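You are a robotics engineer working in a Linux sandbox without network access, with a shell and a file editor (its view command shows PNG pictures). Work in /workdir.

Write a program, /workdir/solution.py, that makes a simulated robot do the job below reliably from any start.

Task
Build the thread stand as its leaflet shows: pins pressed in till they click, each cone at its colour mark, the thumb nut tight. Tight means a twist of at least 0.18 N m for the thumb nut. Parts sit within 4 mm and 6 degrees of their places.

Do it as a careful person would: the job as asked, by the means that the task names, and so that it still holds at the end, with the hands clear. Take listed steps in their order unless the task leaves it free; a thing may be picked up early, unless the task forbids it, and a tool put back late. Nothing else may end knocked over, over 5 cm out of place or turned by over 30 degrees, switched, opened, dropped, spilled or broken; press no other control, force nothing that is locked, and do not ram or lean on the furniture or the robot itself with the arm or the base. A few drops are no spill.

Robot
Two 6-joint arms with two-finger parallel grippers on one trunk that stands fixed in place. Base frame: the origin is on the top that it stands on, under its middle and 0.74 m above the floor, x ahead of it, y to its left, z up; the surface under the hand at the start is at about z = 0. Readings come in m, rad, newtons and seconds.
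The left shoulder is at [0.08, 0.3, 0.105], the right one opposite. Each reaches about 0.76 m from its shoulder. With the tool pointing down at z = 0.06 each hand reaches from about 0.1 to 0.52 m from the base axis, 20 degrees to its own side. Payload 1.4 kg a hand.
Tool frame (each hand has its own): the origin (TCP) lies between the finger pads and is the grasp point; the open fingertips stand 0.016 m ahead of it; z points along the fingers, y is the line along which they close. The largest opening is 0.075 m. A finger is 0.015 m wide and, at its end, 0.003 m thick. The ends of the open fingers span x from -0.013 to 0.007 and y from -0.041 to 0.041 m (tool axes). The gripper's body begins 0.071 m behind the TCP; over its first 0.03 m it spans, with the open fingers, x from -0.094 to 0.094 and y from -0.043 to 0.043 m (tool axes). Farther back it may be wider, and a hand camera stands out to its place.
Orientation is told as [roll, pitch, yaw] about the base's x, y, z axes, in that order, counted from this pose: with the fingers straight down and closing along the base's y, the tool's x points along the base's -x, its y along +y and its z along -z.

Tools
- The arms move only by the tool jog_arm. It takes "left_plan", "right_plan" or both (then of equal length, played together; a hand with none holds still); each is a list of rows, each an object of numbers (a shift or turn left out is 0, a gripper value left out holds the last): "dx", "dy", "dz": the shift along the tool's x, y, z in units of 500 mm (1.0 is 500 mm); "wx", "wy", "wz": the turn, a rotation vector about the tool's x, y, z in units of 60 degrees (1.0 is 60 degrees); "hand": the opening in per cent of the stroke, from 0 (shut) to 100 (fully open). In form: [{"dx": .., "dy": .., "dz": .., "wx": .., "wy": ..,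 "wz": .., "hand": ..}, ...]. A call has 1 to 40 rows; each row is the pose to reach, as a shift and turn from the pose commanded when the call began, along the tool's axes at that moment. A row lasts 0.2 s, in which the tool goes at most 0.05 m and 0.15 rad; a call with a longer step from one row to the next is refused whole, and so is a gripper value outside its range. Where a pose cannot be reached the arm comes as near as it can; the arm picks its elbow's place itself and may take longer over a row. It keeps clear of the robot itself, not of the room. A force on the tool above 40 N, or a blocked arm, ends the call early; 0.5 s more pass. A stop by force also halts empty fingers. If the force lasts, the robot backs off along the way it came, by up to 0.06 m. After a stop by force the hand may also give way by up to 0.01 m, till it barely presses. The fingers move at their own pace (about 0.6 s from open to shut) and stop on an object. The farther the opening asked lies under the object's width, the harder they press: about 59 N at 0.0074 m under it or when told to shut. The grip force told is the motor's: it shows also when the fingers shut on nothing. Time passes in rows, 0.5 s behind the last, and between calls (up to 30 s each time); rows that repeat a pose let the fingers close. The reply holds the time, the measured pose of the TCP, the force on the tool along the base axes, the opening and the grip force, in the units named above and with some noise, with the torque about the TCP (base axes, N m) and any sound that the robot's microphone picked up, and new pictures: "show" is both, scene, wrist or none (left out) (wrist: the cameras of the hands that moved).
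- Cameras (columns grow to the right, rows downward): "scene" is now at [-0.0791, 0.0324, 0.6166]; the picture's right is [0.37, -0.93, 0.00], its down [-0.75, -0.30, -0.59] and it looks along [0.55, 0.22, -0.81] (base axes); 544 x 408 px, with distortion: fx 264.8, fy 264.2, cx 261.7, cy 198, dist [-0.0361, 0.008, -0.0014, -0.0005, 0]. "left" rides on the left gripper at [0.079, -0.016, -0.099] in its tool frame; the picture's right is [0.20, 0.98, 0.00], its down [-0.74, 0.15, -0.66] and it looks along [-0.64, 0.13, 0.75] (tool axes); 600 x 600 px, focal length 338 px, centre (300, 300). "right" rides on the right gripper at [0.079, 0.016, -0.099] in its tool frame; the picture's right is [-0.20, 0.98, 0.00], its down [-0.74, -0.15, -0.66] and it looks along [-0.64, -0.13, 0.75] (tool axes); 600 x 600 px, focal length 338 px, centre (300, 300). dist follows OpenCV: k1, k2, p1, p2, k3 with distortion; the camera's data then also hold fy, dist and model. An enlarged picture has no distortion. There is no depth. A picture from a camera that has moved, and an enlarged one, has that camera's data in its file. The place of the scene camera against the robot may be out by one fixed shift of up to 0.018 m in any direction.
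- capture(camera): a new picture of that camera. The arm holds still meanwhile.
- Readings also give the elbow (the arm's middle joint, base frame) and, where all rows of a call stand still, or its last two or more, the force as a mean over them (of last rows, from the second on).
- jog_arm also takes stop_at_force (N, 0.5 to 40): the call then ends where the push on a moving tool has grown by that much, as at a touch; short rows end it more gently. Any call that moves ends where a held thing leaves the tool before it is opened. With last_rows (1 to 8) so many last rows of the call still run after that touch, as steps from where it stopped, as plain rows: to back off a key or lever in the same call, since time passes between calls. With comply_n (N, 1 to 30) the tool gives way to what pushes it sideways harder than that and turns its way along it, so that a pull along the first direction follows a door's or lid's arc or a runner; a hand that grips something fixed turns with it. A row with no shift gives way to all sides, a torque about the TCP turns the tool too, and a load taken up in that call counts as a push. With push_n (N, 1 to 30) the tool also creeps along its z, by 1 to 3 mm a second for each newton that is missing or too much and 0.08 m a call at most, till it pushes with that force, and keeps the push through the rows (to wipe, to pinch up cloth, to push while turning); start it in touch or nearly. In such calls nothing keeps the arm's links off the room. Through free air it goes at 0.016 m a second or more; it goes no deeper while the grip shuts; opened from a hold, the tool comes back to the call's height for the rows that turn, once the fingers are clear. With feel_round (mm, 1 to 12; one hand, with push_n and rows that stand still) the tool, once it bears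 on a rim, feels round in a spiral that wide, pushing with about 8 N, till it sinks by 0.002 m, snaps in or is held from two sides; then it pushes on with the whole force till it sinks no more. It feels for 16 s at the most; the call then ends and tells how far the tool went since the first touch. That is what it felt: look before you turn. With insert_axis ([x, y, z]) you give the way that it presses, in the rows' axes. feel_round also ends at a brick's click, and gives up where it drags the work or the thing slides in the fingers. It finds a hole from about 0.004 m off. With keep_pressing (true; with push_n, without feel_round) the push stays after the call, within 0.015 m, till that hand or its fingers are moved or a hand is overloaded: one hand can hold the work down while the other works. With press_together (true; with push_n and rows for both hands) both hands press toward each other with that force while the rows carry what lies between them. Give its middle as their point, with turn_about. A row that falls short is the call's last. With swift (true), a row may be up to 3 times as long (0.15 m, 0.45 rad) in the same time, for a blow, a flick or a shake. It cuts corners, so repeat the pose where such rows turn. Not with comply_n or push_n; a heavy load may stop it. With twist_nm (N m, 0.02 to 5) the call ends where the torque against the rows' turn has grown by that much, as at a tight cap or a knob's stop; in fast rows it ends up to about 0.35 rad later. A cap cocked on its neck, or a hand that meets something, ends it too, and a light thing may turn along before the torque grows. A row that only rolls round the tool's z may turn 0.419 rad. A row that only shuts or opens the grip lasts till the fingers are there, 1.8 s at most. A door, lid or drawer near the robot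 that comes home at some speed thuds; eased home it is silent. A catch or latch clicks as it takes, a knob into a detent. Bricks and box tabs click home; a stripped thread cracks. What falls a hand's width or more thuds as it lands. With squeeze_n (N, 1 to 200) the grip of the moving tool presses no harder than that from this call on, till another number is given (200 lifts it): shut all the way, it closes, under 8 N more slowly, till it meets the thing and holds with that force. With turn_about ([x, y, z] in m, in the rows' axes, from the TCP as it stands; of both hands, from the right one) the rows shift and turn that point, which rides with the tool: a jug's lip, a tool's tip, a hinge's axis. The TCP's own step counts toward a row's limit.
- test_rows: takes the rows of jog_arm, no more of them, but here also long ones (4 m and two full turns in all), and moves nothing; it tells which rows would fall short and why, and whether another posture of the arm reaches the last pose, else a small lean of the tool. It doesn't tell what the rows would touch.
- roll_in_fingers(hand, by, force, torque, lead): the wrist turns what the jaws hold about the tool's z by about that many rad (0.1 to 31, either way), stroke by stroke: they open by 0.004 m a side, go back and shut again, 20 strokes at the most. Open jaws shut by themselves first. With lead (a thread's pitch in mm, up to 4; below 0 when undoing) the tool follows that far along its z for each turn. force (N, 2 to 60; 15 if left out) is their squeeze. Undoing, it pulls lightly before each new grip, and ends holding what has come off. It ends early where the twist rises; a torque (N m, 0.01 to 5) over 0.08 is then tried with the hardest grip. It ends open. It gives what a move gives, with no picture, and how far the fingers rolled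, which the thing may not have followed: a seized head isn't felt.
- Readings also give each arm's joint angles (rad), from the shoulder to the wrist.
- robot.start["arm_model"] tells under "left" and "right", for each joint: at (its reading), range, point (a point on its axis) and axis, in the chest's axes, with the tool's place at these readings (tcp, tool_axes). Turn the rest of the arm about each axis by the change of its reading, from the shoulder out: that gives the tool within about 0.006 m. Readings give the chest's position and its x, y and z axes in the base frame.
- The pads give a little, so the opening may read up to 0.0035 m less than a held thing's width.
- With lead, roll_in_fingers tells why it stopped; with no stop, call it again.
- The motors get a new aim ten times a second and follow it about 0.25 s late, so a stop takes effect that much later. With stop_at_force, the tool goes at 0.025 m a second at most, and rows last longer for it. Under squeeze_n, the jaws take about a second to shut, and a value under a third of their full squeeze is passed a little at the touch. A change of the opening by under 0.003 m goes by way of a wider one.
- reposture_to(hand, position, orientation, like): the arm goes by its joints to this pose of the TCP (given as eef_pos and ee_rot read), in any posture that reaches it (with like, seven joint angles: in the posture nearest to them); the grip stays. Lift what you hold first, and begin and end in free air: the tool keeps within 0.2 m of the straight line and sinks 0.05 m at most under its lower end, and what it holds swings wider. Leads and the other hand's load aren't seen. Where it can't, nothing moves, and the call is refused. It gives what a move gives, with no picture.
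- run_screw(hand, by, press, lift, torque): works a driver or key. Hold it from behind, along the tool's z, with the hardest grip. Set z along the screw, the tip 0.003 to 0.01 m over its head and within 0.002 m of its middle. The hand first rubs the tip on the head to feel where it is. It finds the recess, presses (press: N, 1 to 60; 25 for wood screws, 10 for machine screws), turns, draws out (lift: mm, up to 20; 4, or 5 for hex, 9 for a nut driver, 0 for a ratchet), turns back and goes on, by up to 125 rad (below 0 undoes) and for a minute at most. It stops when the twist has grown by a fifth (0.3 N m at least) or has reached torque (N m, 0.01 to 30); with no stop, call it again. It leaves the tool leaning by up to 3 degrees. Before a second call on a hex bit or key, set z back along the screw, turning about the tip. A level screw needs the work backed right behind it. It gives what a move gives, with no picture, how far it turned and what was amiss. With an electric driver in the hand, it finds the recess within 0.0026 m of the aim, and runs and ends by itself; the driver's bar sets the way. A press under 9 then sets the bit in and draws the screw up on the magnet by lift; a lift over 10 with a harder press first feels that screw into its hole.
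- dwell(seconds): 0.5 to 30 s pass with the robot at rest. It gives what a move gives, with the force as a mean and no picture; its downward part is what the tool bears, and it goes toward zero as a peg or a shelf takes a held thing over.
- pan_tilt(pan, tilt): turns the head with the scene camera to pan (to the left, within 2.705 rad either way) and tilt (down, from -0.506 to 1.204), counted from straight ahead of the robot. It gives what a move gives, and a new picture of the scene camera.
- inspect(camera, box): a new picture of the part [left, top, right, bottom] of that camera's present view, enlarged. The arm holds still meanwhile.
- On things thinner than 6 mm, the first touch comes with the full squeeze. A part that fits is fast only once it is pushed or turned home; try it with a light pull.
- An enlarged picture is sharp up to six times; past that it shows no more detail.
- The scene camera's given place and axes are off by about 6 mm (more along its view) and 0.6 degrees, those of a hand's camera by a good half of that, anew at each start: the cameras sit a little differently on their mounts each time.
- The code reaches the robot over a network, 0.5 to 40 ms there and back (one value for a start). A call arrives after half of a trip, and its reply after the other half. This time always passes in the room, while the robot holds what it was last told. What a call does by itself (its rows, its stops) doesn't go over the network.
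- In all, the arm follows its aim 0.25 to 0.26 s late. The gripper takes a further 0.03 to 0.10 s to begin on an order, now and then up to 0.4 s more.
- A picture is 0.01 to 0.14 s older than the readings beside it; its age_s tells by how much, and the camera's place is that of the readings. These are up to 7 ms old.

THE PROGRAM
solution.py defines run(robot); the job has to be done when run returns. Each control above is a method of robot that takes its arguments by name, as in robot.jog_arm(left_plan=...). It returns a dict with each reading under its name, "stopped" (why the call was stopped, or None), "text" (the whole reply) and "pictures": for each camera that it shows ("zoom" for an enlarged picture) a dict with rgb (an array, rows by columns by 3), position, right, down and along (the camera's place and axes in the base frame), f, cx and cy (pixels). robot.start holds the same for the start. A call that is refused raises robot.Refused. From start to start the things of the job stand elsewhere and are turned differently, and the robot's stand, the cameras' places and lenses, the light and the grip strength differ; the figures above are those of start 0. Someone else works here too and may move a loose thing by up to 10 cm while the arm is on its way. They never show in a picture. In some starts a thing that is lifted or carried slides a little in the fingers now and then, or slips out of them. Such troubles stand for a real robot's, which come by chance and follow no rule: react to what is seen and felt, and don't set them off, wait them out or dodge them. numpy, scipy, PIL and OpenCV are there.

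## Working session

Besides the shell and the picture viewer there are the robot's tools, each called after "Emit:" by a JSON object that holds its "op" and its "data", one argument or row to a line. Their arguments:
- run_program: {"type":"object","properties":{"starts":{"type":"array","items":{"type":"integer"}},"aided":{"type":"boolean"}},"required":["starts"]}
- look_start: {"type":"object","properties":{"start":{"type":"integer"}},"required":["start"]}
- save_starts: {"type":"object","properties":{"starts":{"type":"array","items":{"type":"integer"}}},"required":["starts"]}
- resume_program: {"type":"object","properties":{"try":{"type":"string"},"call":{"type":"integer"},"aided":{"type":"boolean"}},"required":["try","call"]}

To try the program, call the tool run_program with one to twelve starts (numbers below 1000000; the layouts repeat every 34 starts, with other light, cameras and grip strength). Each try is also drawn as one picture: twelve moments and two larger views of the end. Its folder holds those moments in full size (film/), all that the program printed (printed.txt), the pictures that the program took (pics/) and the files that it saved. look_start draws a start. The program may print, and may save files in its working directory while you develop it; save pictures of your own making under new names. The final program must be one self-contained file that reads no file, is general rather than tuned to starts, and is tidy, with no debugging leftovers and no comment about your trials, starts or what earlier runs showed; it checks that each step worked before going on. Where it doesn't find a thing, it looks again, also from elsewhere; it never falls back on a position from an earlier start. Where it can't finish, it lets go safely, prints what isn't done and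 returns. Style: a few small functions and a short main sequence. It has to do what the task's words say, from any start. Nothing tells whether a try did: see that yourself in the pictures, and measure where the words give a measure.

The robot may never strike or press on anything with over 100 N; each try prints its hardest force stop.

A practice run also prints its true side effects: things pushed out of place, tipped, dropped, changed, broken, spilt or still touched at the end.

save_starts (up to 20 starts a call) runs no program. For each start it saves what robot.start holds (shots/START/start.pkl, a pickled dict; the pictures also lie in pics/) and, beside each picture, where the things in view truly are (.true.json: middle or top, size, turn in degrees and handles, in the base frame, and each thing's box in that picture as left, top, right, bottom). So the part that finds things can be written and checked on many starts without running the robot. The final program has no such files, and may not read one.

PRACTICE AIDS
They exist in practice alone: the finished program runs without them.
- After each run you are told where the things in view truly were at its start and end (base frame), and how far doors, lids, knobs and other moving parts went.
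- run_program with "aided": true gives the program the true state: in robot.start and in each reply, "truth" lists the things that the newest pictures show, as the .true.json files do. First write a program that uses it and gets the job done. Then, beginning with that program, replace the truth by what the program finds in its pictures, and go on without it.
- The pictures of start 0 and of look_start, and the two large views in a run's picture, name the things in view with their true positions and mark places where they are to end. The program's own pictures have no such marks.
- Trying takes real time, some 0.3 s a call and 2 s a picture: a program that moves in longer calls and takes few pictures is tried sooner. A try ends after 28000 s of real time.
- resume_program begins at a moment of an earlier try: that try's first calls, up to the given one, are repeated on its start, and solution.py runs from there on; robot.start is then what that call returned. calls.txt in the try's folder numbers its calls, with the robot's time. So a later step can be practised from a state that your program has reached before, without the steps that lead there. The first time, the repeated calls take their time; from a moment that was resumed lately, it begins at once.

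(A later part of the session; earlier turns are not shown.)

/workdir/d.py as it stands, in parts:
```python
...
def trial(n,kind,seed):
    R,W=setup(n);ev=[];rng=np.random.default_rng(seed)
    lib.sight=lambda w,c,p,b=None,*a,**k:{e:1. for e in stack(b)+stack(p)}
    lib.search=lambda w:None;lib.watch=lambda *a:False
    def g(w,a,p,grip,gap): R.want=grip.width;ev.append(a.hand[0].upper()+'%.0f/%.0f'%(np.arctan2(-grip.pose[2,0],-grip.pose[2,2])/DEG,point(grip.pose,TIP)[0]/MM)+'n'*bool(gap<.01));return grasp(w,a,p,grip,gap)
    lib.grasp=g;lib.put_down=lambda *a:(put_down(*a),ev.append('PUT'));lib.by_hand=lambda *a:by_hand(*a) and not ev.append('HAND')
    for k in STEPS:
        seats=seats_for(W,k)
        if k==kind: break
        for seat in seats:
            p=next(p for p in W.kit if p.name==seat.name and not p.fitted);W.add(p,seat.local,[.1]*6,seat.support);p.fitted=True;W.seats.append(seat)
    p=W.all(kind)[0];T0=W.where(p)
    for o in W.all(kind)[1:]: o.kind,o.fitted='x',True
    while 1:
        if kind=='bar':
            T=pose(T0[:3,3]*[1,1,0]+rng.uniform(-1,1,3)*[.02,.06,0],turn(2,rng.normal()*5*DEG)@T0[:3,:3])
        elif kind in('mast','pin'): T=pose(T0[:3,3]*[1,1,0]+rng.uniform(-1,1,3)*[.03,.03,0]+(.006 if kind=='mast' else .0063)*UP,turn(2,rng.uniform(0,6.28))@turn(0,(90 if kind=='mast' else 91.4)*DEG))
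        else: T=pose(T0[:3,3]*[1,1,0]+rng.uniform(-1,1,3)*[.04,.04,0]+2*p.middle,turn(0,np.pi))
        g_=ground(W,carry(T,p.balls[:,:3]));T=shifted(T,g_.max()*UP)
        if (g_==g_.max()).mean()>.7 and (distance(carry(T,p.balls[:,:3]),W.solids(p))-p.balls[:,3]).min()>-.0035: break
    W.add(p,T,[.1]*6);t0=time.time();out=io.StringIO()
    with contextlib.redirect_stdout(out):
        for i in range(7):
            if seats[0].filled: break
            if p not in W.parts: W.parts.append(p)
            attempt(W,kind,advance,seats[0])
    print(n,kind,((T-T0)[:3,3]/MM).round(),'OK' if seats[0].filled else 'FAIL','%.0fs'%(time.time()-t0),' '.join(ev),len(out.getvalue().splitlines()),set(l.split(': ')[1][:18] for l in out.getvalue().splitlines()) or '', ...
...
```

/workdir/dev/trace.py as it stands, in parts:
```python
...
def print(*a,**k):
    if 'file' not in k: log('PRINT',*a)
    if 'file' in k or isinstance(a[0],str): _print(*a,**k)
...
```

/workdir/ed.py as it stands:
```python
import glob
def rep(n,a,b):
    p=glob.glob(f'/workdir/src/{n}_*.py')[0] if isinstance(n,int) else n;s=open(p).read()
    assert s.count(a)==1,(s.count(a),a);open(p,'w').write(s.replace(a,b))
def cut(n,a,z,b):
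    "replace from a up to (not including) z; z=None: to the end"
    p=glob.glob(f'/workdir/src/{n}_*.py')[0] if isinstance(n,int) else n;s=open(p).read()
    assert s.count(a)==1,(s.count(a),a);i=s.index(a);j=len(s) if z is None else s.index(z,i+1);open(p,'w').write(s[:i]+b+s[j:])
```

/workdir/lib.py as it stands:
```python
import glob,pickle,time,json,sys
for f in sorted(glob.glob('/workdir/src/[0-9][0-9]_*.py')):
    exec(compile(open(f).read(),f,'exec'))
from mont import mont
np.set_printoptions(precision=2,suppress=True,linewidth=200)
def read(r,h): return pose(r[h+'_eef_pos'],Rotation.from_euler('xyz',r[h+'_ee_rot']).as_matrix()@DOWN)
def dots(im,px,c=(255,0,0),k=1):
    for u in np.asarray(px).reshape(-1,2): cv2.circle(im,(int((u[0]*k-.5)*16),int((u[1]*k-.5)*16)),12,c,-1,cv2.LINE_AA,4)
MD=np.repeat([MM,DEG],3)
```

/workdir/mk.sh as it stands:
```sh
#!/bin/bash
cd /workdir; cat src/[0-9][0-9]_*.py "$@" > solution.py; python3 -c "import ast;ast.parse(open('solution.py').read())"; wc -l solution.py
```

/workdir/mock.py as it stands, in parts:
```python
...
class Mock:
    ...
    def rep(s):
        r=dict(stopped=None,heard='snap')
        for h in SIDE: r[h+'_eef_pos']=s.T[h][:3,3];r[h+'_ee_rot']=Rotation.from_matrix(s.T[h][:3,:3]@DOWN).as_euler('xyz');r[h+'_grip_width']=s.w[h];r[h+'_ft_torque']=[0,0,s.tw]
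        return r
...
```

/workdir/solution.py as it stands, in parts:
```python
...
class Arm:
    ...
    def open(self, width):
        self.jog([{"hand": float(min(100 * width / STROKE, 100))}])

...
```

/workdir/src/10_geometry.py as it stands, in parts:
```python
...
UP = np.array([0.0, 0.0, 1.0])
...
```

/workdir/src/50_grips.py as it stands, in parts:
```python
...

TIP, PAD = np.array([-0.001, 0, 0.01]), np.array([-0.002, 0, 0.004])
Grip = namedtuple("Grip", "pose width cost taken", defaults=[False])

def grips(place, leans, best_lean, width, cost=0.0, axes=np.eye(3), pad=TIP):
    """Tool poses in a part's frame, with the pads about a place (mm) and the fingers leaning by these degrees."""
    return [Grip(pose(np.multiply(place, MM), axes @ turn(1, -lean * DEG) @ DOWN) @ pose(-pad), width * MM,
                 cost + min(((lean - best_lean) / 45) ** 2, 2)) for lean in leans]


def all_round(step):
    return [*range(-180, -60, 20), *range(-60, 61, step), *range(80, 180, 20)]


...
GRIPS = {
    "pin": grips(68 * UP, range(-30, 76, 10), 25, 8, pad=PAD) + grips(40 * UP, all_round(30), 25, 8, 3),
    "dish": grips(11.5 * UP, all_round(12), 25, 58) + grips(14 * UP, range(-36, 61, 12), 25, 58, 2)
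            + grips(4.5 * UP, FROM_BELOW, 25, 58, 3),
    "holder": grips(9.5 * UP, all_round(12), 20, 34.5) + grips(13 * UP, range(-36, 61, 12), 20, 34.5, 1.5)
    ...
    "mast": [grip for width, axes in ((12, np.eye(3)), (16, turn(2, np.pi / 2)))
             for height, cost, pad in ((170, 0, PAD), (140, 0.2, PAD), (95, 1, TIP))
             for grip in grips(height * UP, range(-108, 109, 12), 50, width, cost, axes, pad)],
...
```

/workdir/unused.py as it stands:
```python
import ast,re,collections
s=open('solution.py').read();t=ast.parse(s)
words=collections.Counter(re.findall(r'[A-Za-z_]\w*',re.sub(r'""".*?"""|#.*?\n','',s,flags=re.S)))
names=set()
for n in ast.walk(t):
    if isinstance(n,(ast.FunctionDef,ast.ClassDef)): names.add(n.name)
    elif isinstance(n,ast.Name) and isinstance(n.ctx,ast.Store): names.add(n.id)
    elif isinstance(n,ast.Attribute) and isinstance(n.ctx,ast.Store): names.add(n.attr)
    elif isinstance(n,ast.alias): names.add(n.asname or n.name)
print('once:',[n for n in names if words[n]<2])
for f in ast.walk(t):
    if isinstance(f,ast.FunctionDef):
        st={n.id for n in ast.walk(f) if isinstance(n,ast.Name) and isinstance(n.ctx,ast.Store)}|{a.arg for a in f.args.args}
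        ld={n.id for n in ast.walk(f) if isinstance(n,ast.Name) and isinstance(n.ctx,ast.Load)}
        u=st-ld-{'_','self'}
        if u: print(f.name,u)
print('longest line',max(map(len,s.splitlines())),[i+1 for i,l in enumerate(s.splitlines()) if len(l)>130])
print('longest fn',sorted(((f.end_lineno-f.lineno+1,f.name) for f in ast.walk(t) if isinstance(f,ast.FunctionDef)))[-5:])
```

```bash
cd /workdir && export OMP_NUM_THREADS=1 OPENBLAS_NUM_THREADS=1 && cat > e.py <<'E'
from ed import *
rep(50,'''TIP, PAD = np.array([-0.001, 0, 0.01]), np.array([-0.002, 0, 0.004])
''','''NAIL, TIP, PAD = np.array([0, 0, 0.013]), np.array([-0.001, 0, 0.01]), np.array([-0.002, 0, 0.004])
''')
rep(50,''' + grips(40 * UP, all_round(30), 25, 8, 3),
''',''' + grips(40 * UP, all_round(30), 25, 8, 3)
           + grips(40 * UP, (-100, -90, -80, 70, 80, 90), 25, 8, 5, pad=NAIL),
''')
rep(50,'''(140, 0.2, PAD), (95, 1, TIP))''','''(140, 0.2, PAD), (95, 1, TIP), (95, 4, NAIL))''')
E
python3 e.py; sed -i "s/o.kind,o.fitted='x',True/W.lose(o)/" d.py; (timeout 100 python3 d.py mast 0 1 2 3 5 7 8 9 10 11 12 13 > /tmp/o1 2>&1 &  timeout 100 python3 d.py pin 0 1 2 3 5 7 8 9 10 11 > /tmp/o2 2>&1; wait); cat /tmp/o1 /tmp/o2 | cut -c1-160; (timeout 100 python3 mock.py 5 > /tmp/o1 2>&1 & timeout 100 python3 mock.py 7 >/tmp/o2 2>&1; wait); cat /tmp/o1 /tmp/o2 | cut -c1-250
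```

```text
0 mast [19. 25. 18.] OK 4s R-84/0 L36/3 HAND 0 
1 mast [-10.  17.  18.] OK 5s R96/-0 L36/3 HAND 0 
2 mast [-4. 10. 18.] OK 5s R-84/0 L48/0 HAND 0 
3 mast [24.  5. 18.] OK 5s R-84/0 L48/0 HAND 0 
5 mast [ 18. -11.  18.] OK 5s R-84/0 L48/0 HAND 0 
7 mast [-2.  3. 18.] OK 5s R-84/0 L48/0 HAND 0 
8 mast [-10.  29.  18.] OK 1s R72/-0 0 
9 mast [ 22. -13.  18.] OK 5s R-84/0 L48/0 HAND 0 
10 mast [  1. -11.  18.] OK 3s R72/-0 0 
11 mast [-20.  30.  18.] OK 6s R-84/0 L48/0 HAND 0 
12 mast [ -6. -17.  18.] OK 6s R-84/0 L48/0 HAND 0 
13 mast [25. 29. 18.] OK 6s R-84/0 L48/0 HAND 0 
0 pin [  8. -14.  18.] OK 4s R-90/3n L40/3 HAND 0 
1 pin [ 1. 27. 18.] OK 3s R-90/3 L40/3 HAND 0 
2 pin [-14. -12.  18.] OK 3s R-100/3 L40/3 HAND 0 
3 pin [-25. -16.  18.] OK 4s R-90/3 L40/3 HAND 0 
5 pin [-27.  -7.  18.] OK 4s R-90/3 L40/3 HAND 0 
7 pin [ 8. 24. 18.] OK 45s R90/-3n PUT R60/0 4 {'found no way to br'}
8 pin [-10.  29.  18.] OK 6s R60/0 PUT R-80/3 L40/3 HAND 0 
9 pin [ 22. -13.  18.] OK 4s R-90/3 L40/3 HAND 0 
10 pin [ 27. -18.  18.] OK 22s R90/-3 PUT R-100/3 L40/3 HAND 2 {'found no way to br'}
5 31/678s Lp30 Lp30 Lp40 Rp40 Ld36 Ld24 Ld36 Ld24 Lh12 Lh12 Lh24 Lh24 Lb24 Lr36 Ly36 Lg36 Lm72 Lb16 Rb-30 HAND Ln38 
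7 29/682s Rp30 Rp30 Rp30 Rp30 Rd24 Rd24 Rd24 Ld36 Rh24 Rh12 Rh12 Rh12 Rb36 Lr36 Ly36 Lg60 Rm60 Rb32 Ln38 
```

```bash
cd /workdir && ./mk.sh && python3 unused.py | tail -20 && cp -r src bak/src_038 && wc solution.py && python3 -c "import ast;ast.parse(open('solution.py').read())" && grep -n "open(\|pickle\|base64\|truth" solution.py | cut -c1-150 | head
```

```text
2395 solution.py
once: ['run']
base_edges {'colour'}
rack_edges {'colour'}
board_edges {'colour'}
pin_edges {'colour'}
dish_edges {'colour'}
holder_edges {'colour'}
mast_edges {'colour'}
bar_edges {'colour'}
nut_edges {'colour'}
longest line 130 []
longest fn [(27, 'guesses'), (27, 'take_in'), (29, 'meetings'), (33, 'fit_edges'), (38, 'route')]
  2395  15076 118963 solution.py
1186:            self.open(opening)
1188:    def open(self, width):
1197:        self.open(self.width + 0.002 + gap)
2186:        arm.open(width + 0.02)
```

Emit:
{"op": "run_program", "data": {
  "starts": [118,119,120,121,122,123,124,125,126,127,128,129]
}}

```text
start 118: the program ran to its end; ended at 1461 s after 813 calls; force stops 0; side effects: none; picture: runs/038_start118/film.png
truly, at the start (base frame, m): thread stand base middle [0.337, 0.046, 0.018], turned -83.0 degrees; cone dish middle [0.114, 0.456, 0.007], turned 117.0 degrees; cone holder middle [0.459, -0.02, 0.02], turned -145.0 degrees; yellow thread cone middle [0.467, 0.369, 0.067], turned 68.0 degrees; cone dish middle [0.204, 0.113, 0.007], turned 103.0 degrees; cone holder middle [0.299, -0.331, 0.036], turned -175.0 degrees; green thread cone middle [0.412, 0.539, 0.055], turned 38.0 degrees; cone dish middle [0.236, 0.374, 0.017], turned -146.0 degrees; red thread cone middle [0.491, 0.464, 0.067], turned -180.0 degrees; cone dish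 middle [0.28, 0.583, 0.007], turned 144.0 degrees; cone holder middle [0.172, -0.195, 0.015], turned 60.0 degrees; blue thread cone middle [0.476, 0.289, 0.067], turned 32.0 degrees; steel mast middle [0.48, -0.355, 0.117], turned -90.0 degrees; thread guide bar middle [0.37, -0.168, 0.028], turned 0.0 degrees; spool pin middle [0.405, -0.22, 0.052], turned 90.0 degrees; spool pin middle [0.405, -0.27, 0.052], turned 90.0 degrees
truly, at the end (base frame, m): thread stand base middle [0.337, 0.046, 0.018], turned -83.0 degrees; cone dish middle [0.338, 0.099, 0.026], turned -11.0 degrees; yellow thread cone middle [0.329, 0.177, 0.078], turned 51.0 degrees; cone dish middle [0.362, -0.082, 0.026], turned 59.0 degrees; cone holder middle [0.338, 0.099, 0.043], turned -105.0 degrees; green thread cone middle [0.339, 0.1, 0.078], turned -5.0 degrees; cone dish middle [0.329, 0.176, 0.026], turned -22.0 degrees; cone holder middle [0.361, -0.082, 0.043], turned -80.0 degrees; red thread cone middle [0.352, -0.004, 0.078], turned 98.0 degrees; cone dish middle [0.351, -0.004, 0.026], turned 41.0 degrees; cone holder middle [0.351, -0.004, 0.043], turned -121.0 degrees; blue thread cone middle [0.362, -0.082, 0.078], turned -34.0 degrees; steel mast middle [0.345, 0.047, 0.12], turned -83.0 degrees; thread guide bar middle [0.345, 0.047, 0.216], turned -85.0 degrees; spool pin middle [0.351, -0.004, 0.055], turned 113.0 degrees; spool pin middle [0.338, 0.099, 0.055], turned 157.0 degrees
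The thread stand is built.

start 119: the program ran to its end; ended at 1612 s after 922 calls; force stops 0; side effects: none; picture: runs/038_start119/film.png
truly, at the start (base frame, m): thread stand base middle [0.285, 0.062, 0.018], turned 177.0 degrees; cone dish middle [0.182, 0.191, 0.007], turned -108.0 degrees; cone holder middle [0.316, -0.061, 0.02], turned -149.0 degrees; yellow thread cone middle [0.431, 0.38, 0.067], turned 167.0 degrees; cone dish middle [0.221, 0.385, 0.013], turned 70.0 degrees; cone holder middle [0.51, -0.317, 0.036], turned -179.0 degrees; cone dish middle [0.346, 0.19, 0.007], turned 29.0 degrees; cone holder middle [0.354, -0.313, 0.036], turned -173.0 degrees; red thread cone middle [0.494, 0.464, 0.067], turned 24.0 degrees; cone dish middle [0.319, 0.305, 0.019], turned 82.0 degrees; blue thread cone middle [0.457, 0.223, 0.055], turned 152.0 degrees; steel mast middle [0.48, -0.355, 0.117], turned -90.0 degrees; thread guide bar middle [0.37, -0.168, 0.028], turned 0.0 degrees; spool pin middle [0.405, -0.22, 0.052], turned 90.0 degrees; spool pin middle [0.405, -0.27, 0.052], turned 90.0 degrees; spool pin middle [0.405, -0.32, 0.052], turned 90.0 degrees
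truly, at the end (base frame, m): thread stand base middle [0.285, 0.062, 0.018], turned 177.0 degrees; cone dish middle [0.233, 0.058, 0.026], turned -141.0 degrees; yellow thread cone middle [0.415, 0.047, 0.078], turned 131.0 degrees; cone dish middle [0.155, 0.062, 0.026], turned -83.0 degrees; cone holder middle [0.154, 0.062, 0.043], turned -94.0 degrees; green thread cone middle [0.338, 0.051, 0.078], turned -134.0 degrees; cone dish middle [0.415, 0.047, 0.026], turned 15.0 degrees; red thread cone middle [0.232, 0.057, 0.078], turned -68.0 degrees; cone dish middle [0.337, 0.051, 0.026], turned 34.0 degrees; blue thread cone middle [0.154, 0.061, 0.078], turned 84.0 degrees; steel mast middle [0.284, 0.054, 0.12], turned -5.0 degrees; thread guide bar middle [0.284, 0.054, 0.216], turned -2.0 degrees; thumb nut middle [0.284, 0.054, 0.227], turned 9.0 degrees; folded yellow t-shirt middle [0.595, -0.27, 0.651], turned -89.0 degrees
Trouble with the pin: the pin doesn't click.
Trouble with the holder: the holder is not where it was.
Trouble with the holder: found no way to bring the holder.
Trouble with the holder: the holder is not where it was.
The thread stand is built.

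start 120: the program ran to its end; ended at 1734 s after 973 calls; force stops 0; side effects: none; picture: runs/038_start120/film.png
truly, at the start (base frame, m): thread stand base middle [0.314, -0.075, 0.018], turned -17.0 degrees; cone dish middle [0.385, 0.232, 0.019], turned -76.0 degrees; cone holder middle [0.266, -0.373, 0.036], turned 159.0 degrees; yellow thread cone middle [0.489, 0.299, 0.067], turned 85.0 degrees; cone dish middle [0.367, 0.456, 0.007], turned 89.0 degrees; green thread cone middle [0.373, 0.35, 0.067], turned 4.0 degrees; cone dish middle [0.446, 0.086, 0.007], turned 32.0 degrees; cone holder middle [0.491, -0.563, 0.015], turned -165.0 degrees; red thread cone middle [0.476, 0.397, 0.067], turned -69.0 degrees; cone dish middle [0.155, 0.192, 0.007], turned 24.0 degrees; cone holder middle [0.406, -0.222, 0.02], turned 166.0 degrees; blue thread cone middle [0.458, 0.192, 0.067], turned 90.0 degrees; steel mast middle [0.48, -0.455, 0.117], turned -90.0 degrees; thread guide bar middle [0.37, -0.268, 0.028], turned 0.0 degrees; spool pin middle [0.405, -0.32, 0.052], turned 90.0 degrees; spool pin middle [0.405, -0.37, 0.052], turned 90.0 degrees
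truly, at the end (base frame, m): thread stand base middle [0.311, -0.086, 0.018], turned -23.0 degrees; cone dish middle [0.363, -0.098, 0.026], turned -114.0 degrees; yellow thread cone middle [0.195, -0.026, 0.078], turned 1.0 degrees; cone dish middle [0.266, -0.058, 0.026], turned 24.0 degrees; green thread cone middle [0.267, -0.056, 0.078], turned -30.0 degrees; cone dish middle [0.434, -0.129, 0.026], turned -20.0 degrees; red thread cone middle [0.363, -0.097, 0.078], turned -117.0 degrees; cone dish middle [0.195, -0.028, 0.026], turned -86.0 degrees; blue thread cone middle [0.434, -0.127, 0.078], turned 64.0 degrees; steel mast middle [0.314, -0.078, 0.12], turned -22.0 degrees; thread guide bar middle [0.315, -0.079, 0.216], turned -22.0 degrees; thumb nut middle [0.314, -0.078, 0.227], turned -164.0 degrees; folded teal shorts middle [0.585, 0.278, 0.643], turned -89.0 degrees; folded brown shorts middle [0.582, 0.281, 0.627], turned -91.0 degrees; folded blue t-shirt middle [0.605, -0.366, 0.63], turned -91.0 degrees; folded yellow t-shirt middle [0.595, -0.37, 0.651], turned -89.0 degrees
Trouble with the holder: the holder is not where it was.
Trouble with the nut: the nut has shifted in the fingers.
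Trouble with the nut: the nut is not where it was.
Trouble with the nut: no nut is to be seen.
The thread stand is built.

start 121: the program ran to its end; ended at 1549 s after 906 calls; force stops 0; side effects: none; picture: runs/038_start121/film.png
truly, at the start (base frame, m): thread stand base middle [0.36, 0.055, 0.018], turned -90.0 degrees; cone dish middle [0.155, 0.325, 0.007], turned -8.0 degrees; cone holder middle [0.468, -0.013, 0.02], turned -147.0 degrees; yellow thread cone middle [0.485, 0.374, 0.067], turned 108.0 degrees; cone dish middle [0.369, 0.274, 0.019], turned -17.0 degrees; cone holder middle [0.167, -0.202, 0.02], turned 102.0 degrees; green thread cone middle [0.286, 0.498, 0.067], turned 160.0 degrees; cone dish middle [0.21, 0.124, 0.007], turned -38.0 degrees; cone holder middle [0.242, -0.061, 0.02], turned -50.0 degrees; red thread cone middle [0.458, 0.468, 0.067], turned 90.0 degrees; cone dish middle [0.368, 0.539, 0.007], turned 5.0 degrees; cone holder middle [0.487, -0.261, 0.036], turned -153.0 degrees; blue thread cone middle [0.468, 0.258, 0.067], turned -95.0 degrees; steel mast middle [0.48, -0.355, 0.117], turned -90.0 degrees; thread guide bar middle [0.37, -0.168, 0.028], turned 0.0 degrees; spool pin middle [0.405, -0.22, 0.052], turned 90.0 degrees
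truly, at the end (base frame, m): thread stand base middle [0.36, 0.055, 0.018], turned -90.0 degrees; cone dish middle [0.368, 0.185, 0.026], turned 21.0 degrees; cone holder middle [0.367, 0.108, 0.043], turned -133.0 degrees; yellow thread cone middle [0.368, 0.186, 0.078], turned 82.0 degrees; cone dish middle [0.368, -0.075, 0.026], turned -62.0 degrees; green thread cone middle [0.366, 0.107, 0.078], turned 71.0 degrees; cone dish middle [0.368, 0.004, 0.026], turned -67.0 degrees; cone holder middle [0.367, 0.185, 0.043], turned -11.0 degrees; red thread cone middle [0.369, 0.005, 0.078], turned 16.0 degrees; cone dish middle [0.368, 0.107, 0.026], turned -161.0 degrees; cone holder middle [0.368, 0.004, 0.043], turned -104.0 degrees; blue thread cone middle [0.368, -0.075, 0.078], turned -110.0 degrees; steel mast middle [0.368, 0.055, 0.12], turned -89.0 degrees; thread guide bar middle [0.368, 0.055, 0.216], turned 88.0 degrees; spool pin middle [0.368, 0.108, 0.055], turned 150.0 degrees; spool pin middle [0.367, 0.185, 0.055], turned 150.0 degrees
Trouble with the dish: found no way to bring the dish.
Trouble with the blue cone: stopped in row 1 (left hand): the held thing left the tool.
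Trouble with the mast: the fingers don't get round the mast.
The thread stand is built.

start 122: the program ran to its end; ended at 1506 s after 853 calls; force stops 0; side effects: none; picture: runs/038_start122/film.png
truly, at the start (base frame, m): thread stand base middle [0.36, 0.255, 0.018], turned -90.0 degrees; cone dish middle [0.117, 0.484, 0.007], turned -148.0 degrees; cone holder middle [0.203, 0.114, 0.02], turned 99.0 degrees; yellow thread cone middle [0.486, 0.591, 0.067], turned 21.0 degrees; cone dish middle [0.221, 0.31, 0.007], turned 13.0 degrees; cone holder middle [0.336, -0.131, 0.036], turned 80.0 degrees; green thread cone middle [0.368, 0.668, 0.067], turned 90.0 degrees; cone dish middle [0.324, 0.766, 0.007], turned 50.0 degrees; cone holder middle [0.395, -0.233, 0.02], turned -145.0 degrees; red thread cone middle [0.486, 0.782, 0.033], turned -17.0 degrees; cone dish middle [0.237, 0.402, 0.007], turned -161.0 degrees; cone holder middle [0.478, 0.116, 0.02], turned -73.0 degrees; blue thread cone middle [0.465, 0.353, 0.022], turned -167.0 degrees; steel mast middle [0.48, -0.155, 0.117], turned -90.0 degrees; thread guide bar middle [0.37, 0.032, 0.028], turned 0.0 degrees; spool pin middle [0.405, -0.02, 0.052], turned 90.0 degrees
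truly, at the end (base frame, m): thread stand base middle [0.36, 0.255, 0.018], turned -90.0 degrees; cone dish middle [0.368, 0.308, 0.026], turned 151.0 degrees; yellow thread cone middle [0.368, 0.387, 0.078], turned 12.0 degrees; cone dish middle [0.368, 0.386, 0.026], turned -33.0 degrees; cone holder middle [0.368, 0.204, 0.043], turned 115.0 degrees; green thread cone middle [0.368, 0.308, 0.078], turned 29.0 degrees; cone dish middle [0.369, 0.125, 0.026], turned 6.0 degrees; red thread cone middle [0.367, 0.204, 0.078], turned 15.0 degrees; cone dish middle [0.367, 0.203, 0.026], turned -161.0 degrees; cone holder middle [0.367, 0.307, 0.043], turned -95.0 degrees; blue thread cone middle [0.369, 0.126, 0.078], turned 180.0 degrees; steel mast middle [0.368, 0.255, 0.12], turned -89.0 degrees; thread guide bar middle [0.368, 0.255, 0.216], turned -90.0 degrees; spool pin middle [0.367, 0.386, 0.055], turned 120.0 degrees; spool pin middle [0.367, 0.307, 0.055], turned 135.0 degrees; thumb nut middle [0.368, 0.255, 0.227], turned -64.0 degrees
The thread stand is built.

start 123: the program ran to its end; ended at 1550 s after 841 calls; force stops 0; side effects: none; picture: runs/038_start123/film.png
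truly, at the start (base frame, m): thread stand base middle [0.305, 0.052, 0.018], turned -178.0 degrees; cone dish middle [0.274, 0.66, 0.007], turned 109.0 degrees; cone holder middle [0.293, -0.122, 0.036], turned -156.0 degrees; yellow thread cone middle [0.572, 0.459, 0.032], turned -98.0 degrees; cone dish middle [0.228, 0.29, 0.007], turned 75.0 degrees; cone holder middle [0.333, -0.349, 0.02], turned -34.0 degrees; green thread cone middle [0.299, 0.575, 0.067], turned -5.0 degrees; cone dish middle [0.106, 0.531, 0.007], turned -32.0 degrees; cone holder middle [0.516, -0.359, 0.015], turned 24.0 degrees; cone dish middle [0.22, 0.187, 0.007], turned 83.0 degrees; cone holder middle [0.362, -0.272, 0.036], turned 105.0 degrees; blue thread cone middle [0.458, 0.392, 0.067], turned 90.0 degrees; steel mast middle [0.48, -0.255, 0.117], turned -90.0 degrees; thread guide bar middle [0.37, -0.068, 0.028], turned 0.0 degrees; spool pin middle [0.405, -0.12, 0.052], turned 90.0 degrees; spool pin middle [0.405, -0.17, 0.052], turned 90.0 degrees
truly, at the end (base frame, m): thread stand base middle [0.305, 0.052, 0.018], turned -178.0 degrees; cone dish middle [0.175, 0.038, 0.026], turned 14.0 degrees; cone holder middle [0.435, 0.049, 0.043], turned -133.0 degrees; yellow thread cone middle [0.435, 0.048, 0.078], turned -169.0 degrees; cone dish middle [0.253, 0.042, 0.026], turned 7.0 degrees; cone holder middle [0.357, 0.046, 0.043], turned 31.0 degrees; green thread cone middle [0.357, 0.045, 0.078], turned -96.0 degrees; cone dish middle [0.357, 0.046, 0.026], turned -152.0 degrees; cone holder middle [0.175, 0.038, 0.043], turned 88.0 degrees; red thread cone middle [0.252, 0.042, 0.078], turned 81.0 degrees; cone dish middle [0.435, 0.049, 0.026], turned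 139.0 degrees; cone holder middle [0.253, 0.042, 0.043], turned 127.0 degrees; blue thread cone middle [0.174, 0.037, 0.078], turned 4.0 degrees; steel mast middle [0.306, 0.044, 0.12], turned 1.0 degrees; thread guide bar middle [0.306, 0.044, 0.216], turned 5.0 degrees; spool pin middle [0.358, 0.046, 0.055], turned 110.0 degrees
Trouble with the yellow cone: found no way to bring the yellow cone.
Trouble with the yellow cone: found no way to take the yellow cone.
The thread stand is built.

start 124: the program ran to its end; ended at 1445 s after 808 calls; force stops 0; side effects: none; picture: runs/038_start124/film.png
truly, at the start (base frame, m): thread stand base middle [0.356, -0.25, 0.018], turned -88.0 degrees; cone dish middle [0.376, -0.007, 0.019], turned -113.0 degrees; cone holder middle [0.461, -0.513, 0.036], turned -20.0 degrees; yellow thread cone middle [0.427, 0.093, 0.067], turned -124.0 degrees; cone dish middle [0.219, -0.17, 0.007], turned -78.0 degrees; cone holder middle [0.19, -0.32, 0.02], turned 170.0 degrees; green thread cone middle [0.373, 0.249, 0.055], turned 146.0 degrees; cone dish middle [0.275, 0.165, 0.019], turned -126.0 degrees; cone holder middle [0.337, -0.539, 0.036], turned -40.0 degrees; red thread cone middle [0.549, 0.273, 0.022], turned 173.0 degrees; cone dish middle [0.114, -0.028, 0.007], turned -96.0 degrees; cone holder middle [0.413, -0.748, 0.02], turned 56.0 degrees; blue thread cone middle [0.458, -0.008, 0.067], turned 90.0 degrees; steel mast middle [0.48, -0.655, 0.117], turned -90.0 degrees; thread guide bar middle [0.37, -0.468, 0.028], turned 0.0 degrees; spool pin middle [0.405, -0.52, 0.052], turned 90.0 degrees
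truly, at the end (base frame, m): thread stand base middle [0.356, -0.25, 0.018], turned -88.0 degrees; cone dish middle [0.37, -0.38, 0.026], turned -126.0 degrees; yellow thread cone middle [0.357, -0.12, 0.078], turned -142.0 degrees; cone dish middle [0.362, -0.197, 0.026], turned -136.0 degrees; cone holder middle [0.361, -0.197, 0.043], turned 174.0 degrees; green thread cone middle [0.361, -0.197, 0.078], turned 104.0 degrees; cone dish middle [0.358, -0.119, 0.026], turned 176.0 degrees; cone holder middle [0.358, -0.12, 0.043], turned 44.0 degrees; red thread cone middle [0.365, -0.301, 0.078], turned 139.0 degrees; cone dish middle [0.366, -0.302, 0.026], turned 130.0 degrees; blue thread cone middle [0.37, -0.381, 0.078], turned 58.0 degrees; steel mast middle [0.365, -0.249, 0.12], turned -88.0 degrees; thread guide bar middle [0.365, -0.249, 0.216], turned 91.0 degrees; spool pin middle [0.358, -0.12, 0.055], turned 152.0 degrees; spool pin middle [0.369, -0.379, 0.055], turned 108.0 degrees; thumb nut middle [0.365, -0.249, 0.227], turned -178.0 degrees
The thread stand is built.

start 125: the program ran to its end; ended at 1640 s after 942 calls; force stops 0; side effects: none; picture: runs/038_start125/film.png
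truly, at the start (base frame, m): thread stand base middle [0.353, -0.244, 0.018], turned -99.0 degrees; cone dish middle [0.39, 0.252, 0.007], turned -111.0 degrees; cone holder middle [0.196, -0.468, 0.02], turned 97.0 degrees; yellow thread cone middle [0.481, 0.093, 0.067], turned 147.0 degrees; cone dish middle [0.137, 0.001, 0.007], turned -105.0 degrees; cone holder middle [0.258, -0.518, 0.036], turned -81.0 degrees; green thread cone middle [0.368, 0.168, 0.067], turned 90.0 degrees; cone dish middle [0.162, -0.101, 0.007], turned 112.0 degrees; cone holder middle [0.147, -0.667, 0.015], turned -85.0 degrees; red thread cone middle [0.479, 0.233, 0.055], turned -15.0 degrees; cone dish middle [0.207, 0.09, 0.007], turned 98.0 degrees; cone holder middle [0.338, -0.737, 0.02], turned -17.0 degrees; blue thread cone middle [0.46, 0.005, 0.067], turned 162.0 degrees; steel mast middle [0.48, -0.655, 0.117], turned -90.0 degrees; thread guide bar middle [0.37, -0.468, 0.028], turned 0.0 degrees; spool pin middle [0.405, -0.52, 0.052], turned 90.0 degrees
truly, at the end (base frame, m): thread stand base middle [0.353, -0.244, 0.018], turned -99.0 degrees; cone dish middle [0.382, -0.117, 0.026], turned -91.0 degrees; cone holder middle [0.369, -0.194, 0.043], turned 130.0 degrees; yellow thread cone middle [0.382, -0.118, 0.078], turned 130.0 degrees; cone dish middle [0.34, -0.373, 0.026], turned 153.0 degrees; cone holder middle [0.381, -0.117, 0.043], turned 2.0 degrees; green thread cone middle [0.369, -0.194, 0.078], turned 52.0 degrees; cone dish middle [0.352, -0.297, 0.026], turned 98.0 degrees; red thread cone middle [0.351, -0.296, 0.078], turned -85.0 degrees; cone dish middle [0.369, -0.194, 0.026], turned 163.0 degrees; cone holder middle [0.351,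 -0.296, 0.043], turned 71.0 degrees; blue thread cone middle [0.34, -0.373, 0.078], turned 124.0 degrees; steel mast middle [0.361, -0.245, 0.12], turned -102.0 degrees; thread guide bar middle [0.361, -0.245, 0.216], turned 82.0 degrees; spool pin middle [0.382, -0.117, 0.055], turned 141.0 degrees; spool pin middle [0.369, -0.194, 0.055], turned 141.0 degrees
Trouble with the holder: the holder is not where it was.
Trouble with the holder: the fingers missed the holder.
Trouble with the holder: the holder is not where it was.
Trouble with the holder: the holder is not where it was.
The thread stand is built.

start 126: the program ran to its end; ended at 1402 s after 800 calls; force stops 0; side effects: none; picture: runs/038_start126/film.png
truly, at the start (base frame, m): thread stand base middle [0.347, 0.263, 0.018], turned -91.0 degrees; cone dish middle [0.136, 0.69, 0.007], turned -64.0 degrees; cone holder middle [0.26, -0.243, 0.02], turned 65.0 degrees; yellow thread cone middle [0.439, 0.598, 0.067], turned 82.0 degrees; cone dish middle [0.069, 0.51, 0.007], turned 68.0 degrees; cone holder middle [0.171, -0.044, 0.02], turned -30.0 degrees; green thread cone middle [0.284, 0.676, 0.067], turned -157.0 degrees; cone dish middle [0.21, 0.292, 0.007], turned -68.0 degrees; cone holder middle [0.234, -0.143, 0.036], turned -126.0 degrees; red thread cone middle [0.456, 0.693, 0.067], turned -148.0 degrees; cone dish middle [0.347, 0.491, 0.019], turned 32.0 degrees; cone holder middle [0.33, -0.043, 0.036], turned 32.0 degrees; blue thread cone middle [0.485, 0.507, 0.067], turned -93.0 degrees; steel mast middle [0.48, -0.155, 0.117], turned -90.0 degrees; thread guide bar middle [0.37, 0.032, 0.028], turned 0.0 degrees; spool pin middle [0.405,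 -0.02, 0.052], turned 90.0 degrees
truly, at the end (base frame, m): thread stand base middle [0.347, 0.263, 0.018], turned -91.0 degrees; cone dish middle [0.354, 0.212, 0.026], turned -96.0 degrees; yellow thread cone middle [0.355, 0.392, 0.078], turned 50.0 degrees; cone dish middle [0.356, 0.393, 0.026], turned -50.0 degrees; green thread cone middle [0.355, 0.316, 0.078], turned 142.0 degrees; cone dish middle [0.355, 0.315, 0.026], turned -100.0 degrees; red thread cone middle [0.354, 0.212, 0.078], turned 147.0 degrees; cone dish middle [0.353, 0.134, 0.026], turned -2.0 degrees; blue thread cone middle [0.353, 0.135, 0.078], turned -156.0 degrees; steel mast middle [0.355, 0.263, 0.12], turned -90.0 degrees; thread guide bar middle [0.355, 0.263, 0.216], turned -92.0 degrees; thumb nut middle [0.355, 0.263, 0.227], turned -138.0 degrees; folded yellow t-shirt middle [0.595, -0.07, 0.651], turned -89.0 degrees; folded blue t-shirt middle [0.605, -0.066, 0.63], turned -91.0 degrees; dress form foot middle [0.67, 0.255, 0.637], turned -90.0 degrees
The thread stand is built.

start 127: the program ran to its end; ended at 1550 s after 825 calls; force stops 0; side effects: none; picture: runs/038_start127/film.png
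truly, at the start (base frame, m): thread stand base middle [0.32, 0.112, 0.018], turned 8.0 degrees; cone dish middle [0.124, 0.529, 0.007], turned -40.0 degrees; cone holder middle [0.315, -0.144, 0.036], turned -144.0 degrees; yellow thread cone middle [0.458, 0.48, 0.067], turned 90.0 degrees; cone holder middle [0.216, -0.009, 0.02], turned 78.0 degrees; green thread cone middle [0.306, 0.689, 0.021], turned 168.0 degrees; cone dish middle [0.423, 0.313, 0.007], turned -8.0 degrees; cone holder middle [0.325, -0.347, 0.015], turned -8.0 degrees; red thread cone middle [0.358, 0.701, 0.022], turned -7.0 degrees; cone dish middle [0.368, 0.392, 0.019], turned 90.0 degrees; cone holder middle [0.476, -0.207, 0.036], turned 2.0 degrees; blue thread cone middle [0.474, 0.399, 0.067], turned 30.0 degrees; steel mast middle [0.48, -0.255, 0.117], turned -90.0 degrees; thread guide bar middle [0.37, -0.068, 0.028], turned 0.0 degrees; spool pin middle [0.405, -0.12, 0.052], turned 90.0 degrees; spool pin middle [0.405, -0.17, 0.052], turned 90.0 degrees
truly, at the end (base frame, m): thread stand base middle [0.32, 0.112, 0.018], turned 8.0 degrees; cone dish middle [0.448, 0.138, 0.026], turned -163.0 degrees; yellow thread cone middle [0.19, 0.101, 0.078], turned 13.0 degrees; cone dish middle [0.191, 0.102, 0.026], turned 70.0 degrees; green thread cone middle [0.268, 0.112, 0.078], turned -96.0 degrees; cone dish middle [0.371, 0.127, 0.026], turned -74.0 degrees; red thread cone middle [0.37, 0.128, 0.078], turned -14.0 degrees; cone dish middle [0.268, 0.112, 0.026], turned 68.0 degrees; blue thread cone middle [0.447, 0.139, 0.078], turned -10.0 degrees; steel mast middle [0.32, 0.119, 0.12], turned 9.0 degrees; thread guide bar middle [0.319, 0.119, 0.216], turned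 8.0 degrees; thumb nut middle [0.32, 0.119, 0.227], turned -37.0 degrees; folded yellow t-shirt middle [0.595, -0.17, 0.651], turned -89.0 degrees; folded blue t-shirt middle [0.605, -0.166, 0.63], turned -91.0 degrees; dress form foot middle [0.67, 0.155, 0.637], turned -90.0 degrees; folded brown shorts middle [0.582, 0.481, 0.627], turned -91.0 degrees
Trouble with the red cone: found no way to bring the red cone.
Trouble with the red cone: found no way to bring the red cone.
The thread stand is built.

start 128: the program ran to its end; ended at 1476 s after 839 calls; force stops 0; side effects: none; picture: runs/038_start128/film.png
truly, at the start (base frame, m): thread stand base middle [0.401, 0.156, 0.018], turned 104.0 degrees; cone dish middle [0.096, 0.569, 0.007], turned -9.0 degrees; cone holder middle [0.179, -0.012, 0.02], turned 180.0 degrees; yellow thread cone middle [0.456, 0.463, 0.067], turned 173.0 degrees; cone dish middle [0.248, 0.485, 0.019], turned -170.0 degrees; cone holder middle [0.485, -0.157, 0.036], turned -146.0 degrees; cone dish middle [0.148, 0.411, 0.007], turned 121.0 degrees; cone holder middle [0.18, -0.141, 0.015], turned 96.0 degrees; red thread cone middle [0.425, 0.687, 0.028], turned -179.0 degrees; cone dish middle [0.236, 0.287, 0.007], turned 157.0 degrees; cone holder middle [0.413, -0.319, 0.026], turned -162.0 degrees; blue thread cone middle [0.452, 0.376, 0.067], turned 178.0 degrees; steel mast middle [0.48, -0.255, 0.117], turned -90.0 degrees; thread guide bar middle [0.37, -0.068, 0.028], turned 0.0 degrees; spool pin middle [0.405, -0.12, 0.052], turned 90.0 degrees; spool pin middle [0.405, -0.17, 0.052], turned 90.0 degrees
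truly, at the end (base frame, m): thread stand base middle [0.401, 0.156, 0.018], turned 104.0 degrees; cone dish middle [0.38, 0.205, 0.026], turned -160.0 degrees; cone holder middle [0.361, 0.28, 0.043], turned -119.0 degrees; yellow thread cone middle [0.423, 0.027, 0.078], turned 125.0 degrees; cone dish middle [0.424, 0.028, 0.026], turned 85.0 degrees; cone holder middle [0.379, 0.204, 0.043], turned -109.0 degrees; green thread cone middle [0.405, 0.104, 0.078], turned 72.0 degrees; cone dish middle [0.361, 0.28, 0.026], turned -119.0 degrees; cone holder middle [0.424, 0.028, 0.043], turned -78.0 degrees; red thread cone middle [0.38, 0.205, 0.078], turned 6.0 degrees; cone dish middle [0.405, 0.103, 0.026], turned 81.0 degrees; blue thread cone middle [0.36, 0.28, 0.078], turned 176.0 degrees; steel mast middle [0.393, 0.154, 0.12], turned -77.0 degrees; thread guide bar middle [0.393, 0.154, 0.216], turned -78.0 degrees; spool pin middle [0.361, 0.28, 0.055], turned 149.0 degrees; spool pin middle [0.379, 0.204, 0.055], turned 134.0 degrees
The thread stand is built.

start 129: the program ran to its end; ended at 1442 s after 773 calls; force stops 0; side effects: none; picture: runs/038_start129/film.png
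truly, at the start (base frame, m): thread stand base middle [0.244, 0.09, 0.018], turned -5.0 degrees; cone dish middle [0.204, 0.613, 0.007], turned 64.0 degrees; cone holder middle [0.254, -0.385, 0.02], turned -44.0 degrees; yellow thread cone middle [0.481, 0.424, 0.067], turned 21.0 degrees; cone dish middle [0.133, 0.463, 0.007], turned -78.0 degrees; cone holder middle [0.2, -0.268, 0.02], turned 9.0 degrees; cone dish middle [0.215, 0.27, 0.007], turned -113.0 degrees; cone holder middle [0.253, -0.061, 0.02], turned -141.0 degrees; cone dish middle [0.357, 0.271, 0.007], turned 11.0 degrees; cone holder middle [0.192, -0.123, 0.02], turned -149.0 degrees; blue thread cone middle [0.458, 0.342, 0.067], turned 90.0 degrees; steel mast middle [0.48, -0.305, 0.117], turned -90.0 degrees; thread guide bar middle [0.37, -0.118, 0.028], turned 0.0 degrees; spool pin middle [0.405, -0.17, 0.052], turned 90.0 degrees; spool pin middle [0.405, -0.22, 0.052], turned 90.0 degrees; spool pin middle [0.405, -0.27, 0.052], turned 90.0 degrees
truly, at the end (base frame, m): thread stand base middle [0.244, 0.09, 0.018], turned -5.0 degrees; cone dish middle [0.374, 0.087, 0.026], turned -30.0 degrees; cone holder middle [0.192, 0.103, 0.043], turned 54.0 degrees; yellow thread cone middle [0.114, 0.109, 0.078], turned -73.0 degrees; cone dish middle [0.193, 0.103, 0.026], turned -147.0 degrees; cone holder middle [0.115, 0.109, 0.043], turned 165.0 degrees; green thread cone middle [0.192, 0.103, 0.078], turned 119.0 degrees; cone dish middle [0.116, 0.11, 0.026], turned 139.0 degrees; cone holder middle [0.374, 0.087, 0.043], turned -108.0 degrees; red thread cone middle [0.297, 0.094, 0.078], turned -113.0 degrees; cone dish middle [0.297, 0.094, 0.026], turned 38.0 degrees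; cone holder middle [0.297, 0.094, 0.043], turned -165.0 degrees; blue thread cone middle [0.374, 0.088, 0.078], turned 38.0 degrees; steel mast middle [0.245, 0.098, 0.12], turned -5.0 degrees; thread guide bar middle [0.245, 0.098, 0.216], turned -4.0 degrees; spool pin middle [0.296, 0.094, 0.055], turned 115.0 degrees
The thread stand is built.
```

```bash
cd /workdir && ls runs/038_start120 | head -20 && cat > chk38.py <<'E'
import numpy as np
R={
118:((0.337,0.046,-83),[(0.329,0.177),(0.339,0.1),(0.352,-0.004),(0.362,-0.082)],(0.345,0.047,-83),(0.345,0.047,-85)),
119:((0.285,0.062,177),[(0.415,0.047),(0.338,0.051),(0.232,0.057),(0.154,0.061)],(0.284,0.054,-5),(0.284,0.054,-2)),
120:((0.311,-0.086,-23),[(0.195,-0.026),(0.267,-0.056),(0.363,-0.097),(0.434,-0.127)],(0.314,-0.078,-22),(0.315,-0.079,-22)),
121:((0.36,0.055,-90),[(0.368,0.186),(0.366,0.107),(0.369,0.005),(0.368,-0.075)],(0.368,0.055,-89),(0.368,0.055,88)),
122:((0.36,0.255,-90),[(0.368,0.387),(0.368,0.308),(0.367,0.204),(0.369,0.126)],(0.368,0.255,-89),(0.368,0.255,-90)),
123:((0.305,0.052,-178),[(0.435,0.048),(0.357,0.045),(0.252,0.042),(0.174,0.037)],(0.306,0.044,1),(0.306,0.044,5)),
124:((0.356,-0.25,-88),[(0.357,-0.12),(0.361,-0.197),(0.365,-0.301),(0.37,-0.381)],(0.365,-0.249,-88),(0.365,-0.249,91)),
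125:((0.353,-0.244,-99),[(0.382,-0.118),(0.369,-0.194),(0.351,-0.296),(0.34,-0.373)],(0.361,-0.245,-102),(0.361,-0.245,82)),
126:((0.347,0.263,-91),[(0.355,0.392),(0.355,0.316),(0.354,0.212),(0.353,0.135)],(0.355,0.263,-90),(0.355,0.263,-92)),
127:((0.32,0.112,8),[(0.19,0.101),(0.268,0.112),(0.37,0.128),(0.447,0.139)],(0.32,0.119,9),(0.319,0.119,8)),
128:((0.401,0.156,104),[(0.423,0.027),(0.405,0.104),(0.38,0.205),(0.36,0.28)],(0.393,0.154,-77),(0.393,0.154,-78)),
129:((0.244,0.09,-5),[(0.114,0.109),(0.192,0.103),(0.297,0.094),(0.374,0.088)],(0.245,0.098,-5),(0.245,0.098,-4)),
}
for k,(b,cones,m,bar) in R.items():
    a=np.radians(b[2]);x=np.array([np.cos(a),np.sin(a)]);y=np.array([-x[1],x[0]]);s=np.array(b[:2])+0.008*y
    e=[np.linalg.norm(np.array(c)-s-d*x)*1e3 for c,d in zip(cones,(-.13,-.052,.052,.13))]
    w=lambda t:(t-b[2]+90)%180-90
    print(k,'cones mm',np.round(e,1),'mast %.1f mm %d deg'%(np.linalg.norm(m[:2]-s)*1e3,w(m[2])),'bar %.1f mm %d deg'%(np.linalg.norm(bar[:2]-s)*1e3,w(bar[2])))
E
python3 chk38.py; for r in runs/038_*; do echo $r $(grep -c roll_in $r/calls.txt) $(grep roll_in $r/calls.txt | tail -1 | cut -c1-200); done
```

```text
calls.txt
film
film.png
pics
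printed.txt
solution.py
118 cones mm [1.  1.5 1.  1.2] mast 0.1 mm 0 deg bar 0.1 mm -2 deg
119 cones mm [0.6 1.5 0.7 0.8] mast 0.6 mm -2 deg bar 0.6 mm 1 deg
120 cones mm [1.9 2.4 2.2 2.4] mast 0.6 mm 1 deg bar 0.9 mm 1 deg
121 cones mm [1.  2.  2.2 0. ] mast 0.0 mm 1 deg bar 0.0 mm -2 deg
122 cones mm [2.  1.  1.4 1.4] mast 0.0 mm 1 deg bar 0.0 mm 0 deg
123 cones mm [0.6 0.9 1.3 2.8] mast 0.7 mm -1 deg bar 0.7 mm 3 deg
124 cones mm [2.5 1.4 1.1 2. ] mast 1.2 mm 0 deg bar 1.2 mm -1 deg
125 cones mm [1.4 0.1 1.9 0.9] mast 0.3 mm -3 deg bar 0.3 mm 1 deg
126 cones mm [2.4 1.5 1.1 2.1] mast 0.1 mm 1 deg bar 0.1 mm -1 deg
127 cones mm [0.8 0.9 0.9 1.2] mast 1.4 mm 1 deg bar 0.9 mm 0 deg
128 cones mm [1.9 0.9 0.8 1.8] mast 0.2 mm -1 deg bar 0.2 mm -2 deg
129 cones mm [1.2 1.  0.8 1.4] mast 0.3 mm 0 deg bar 0.3 mm 1 deg
runs/038_start118 0
runs/038_start119 0
runs/038_start120 0
runs/038_start121 0
runs/038_start122 0
runs/038_start123 0
runs/038_start124 0
runs/038_start125 0
runs/038_start126 0
runs/038_start127 0
runs/038_start128 0
runs/038_start129 0
```

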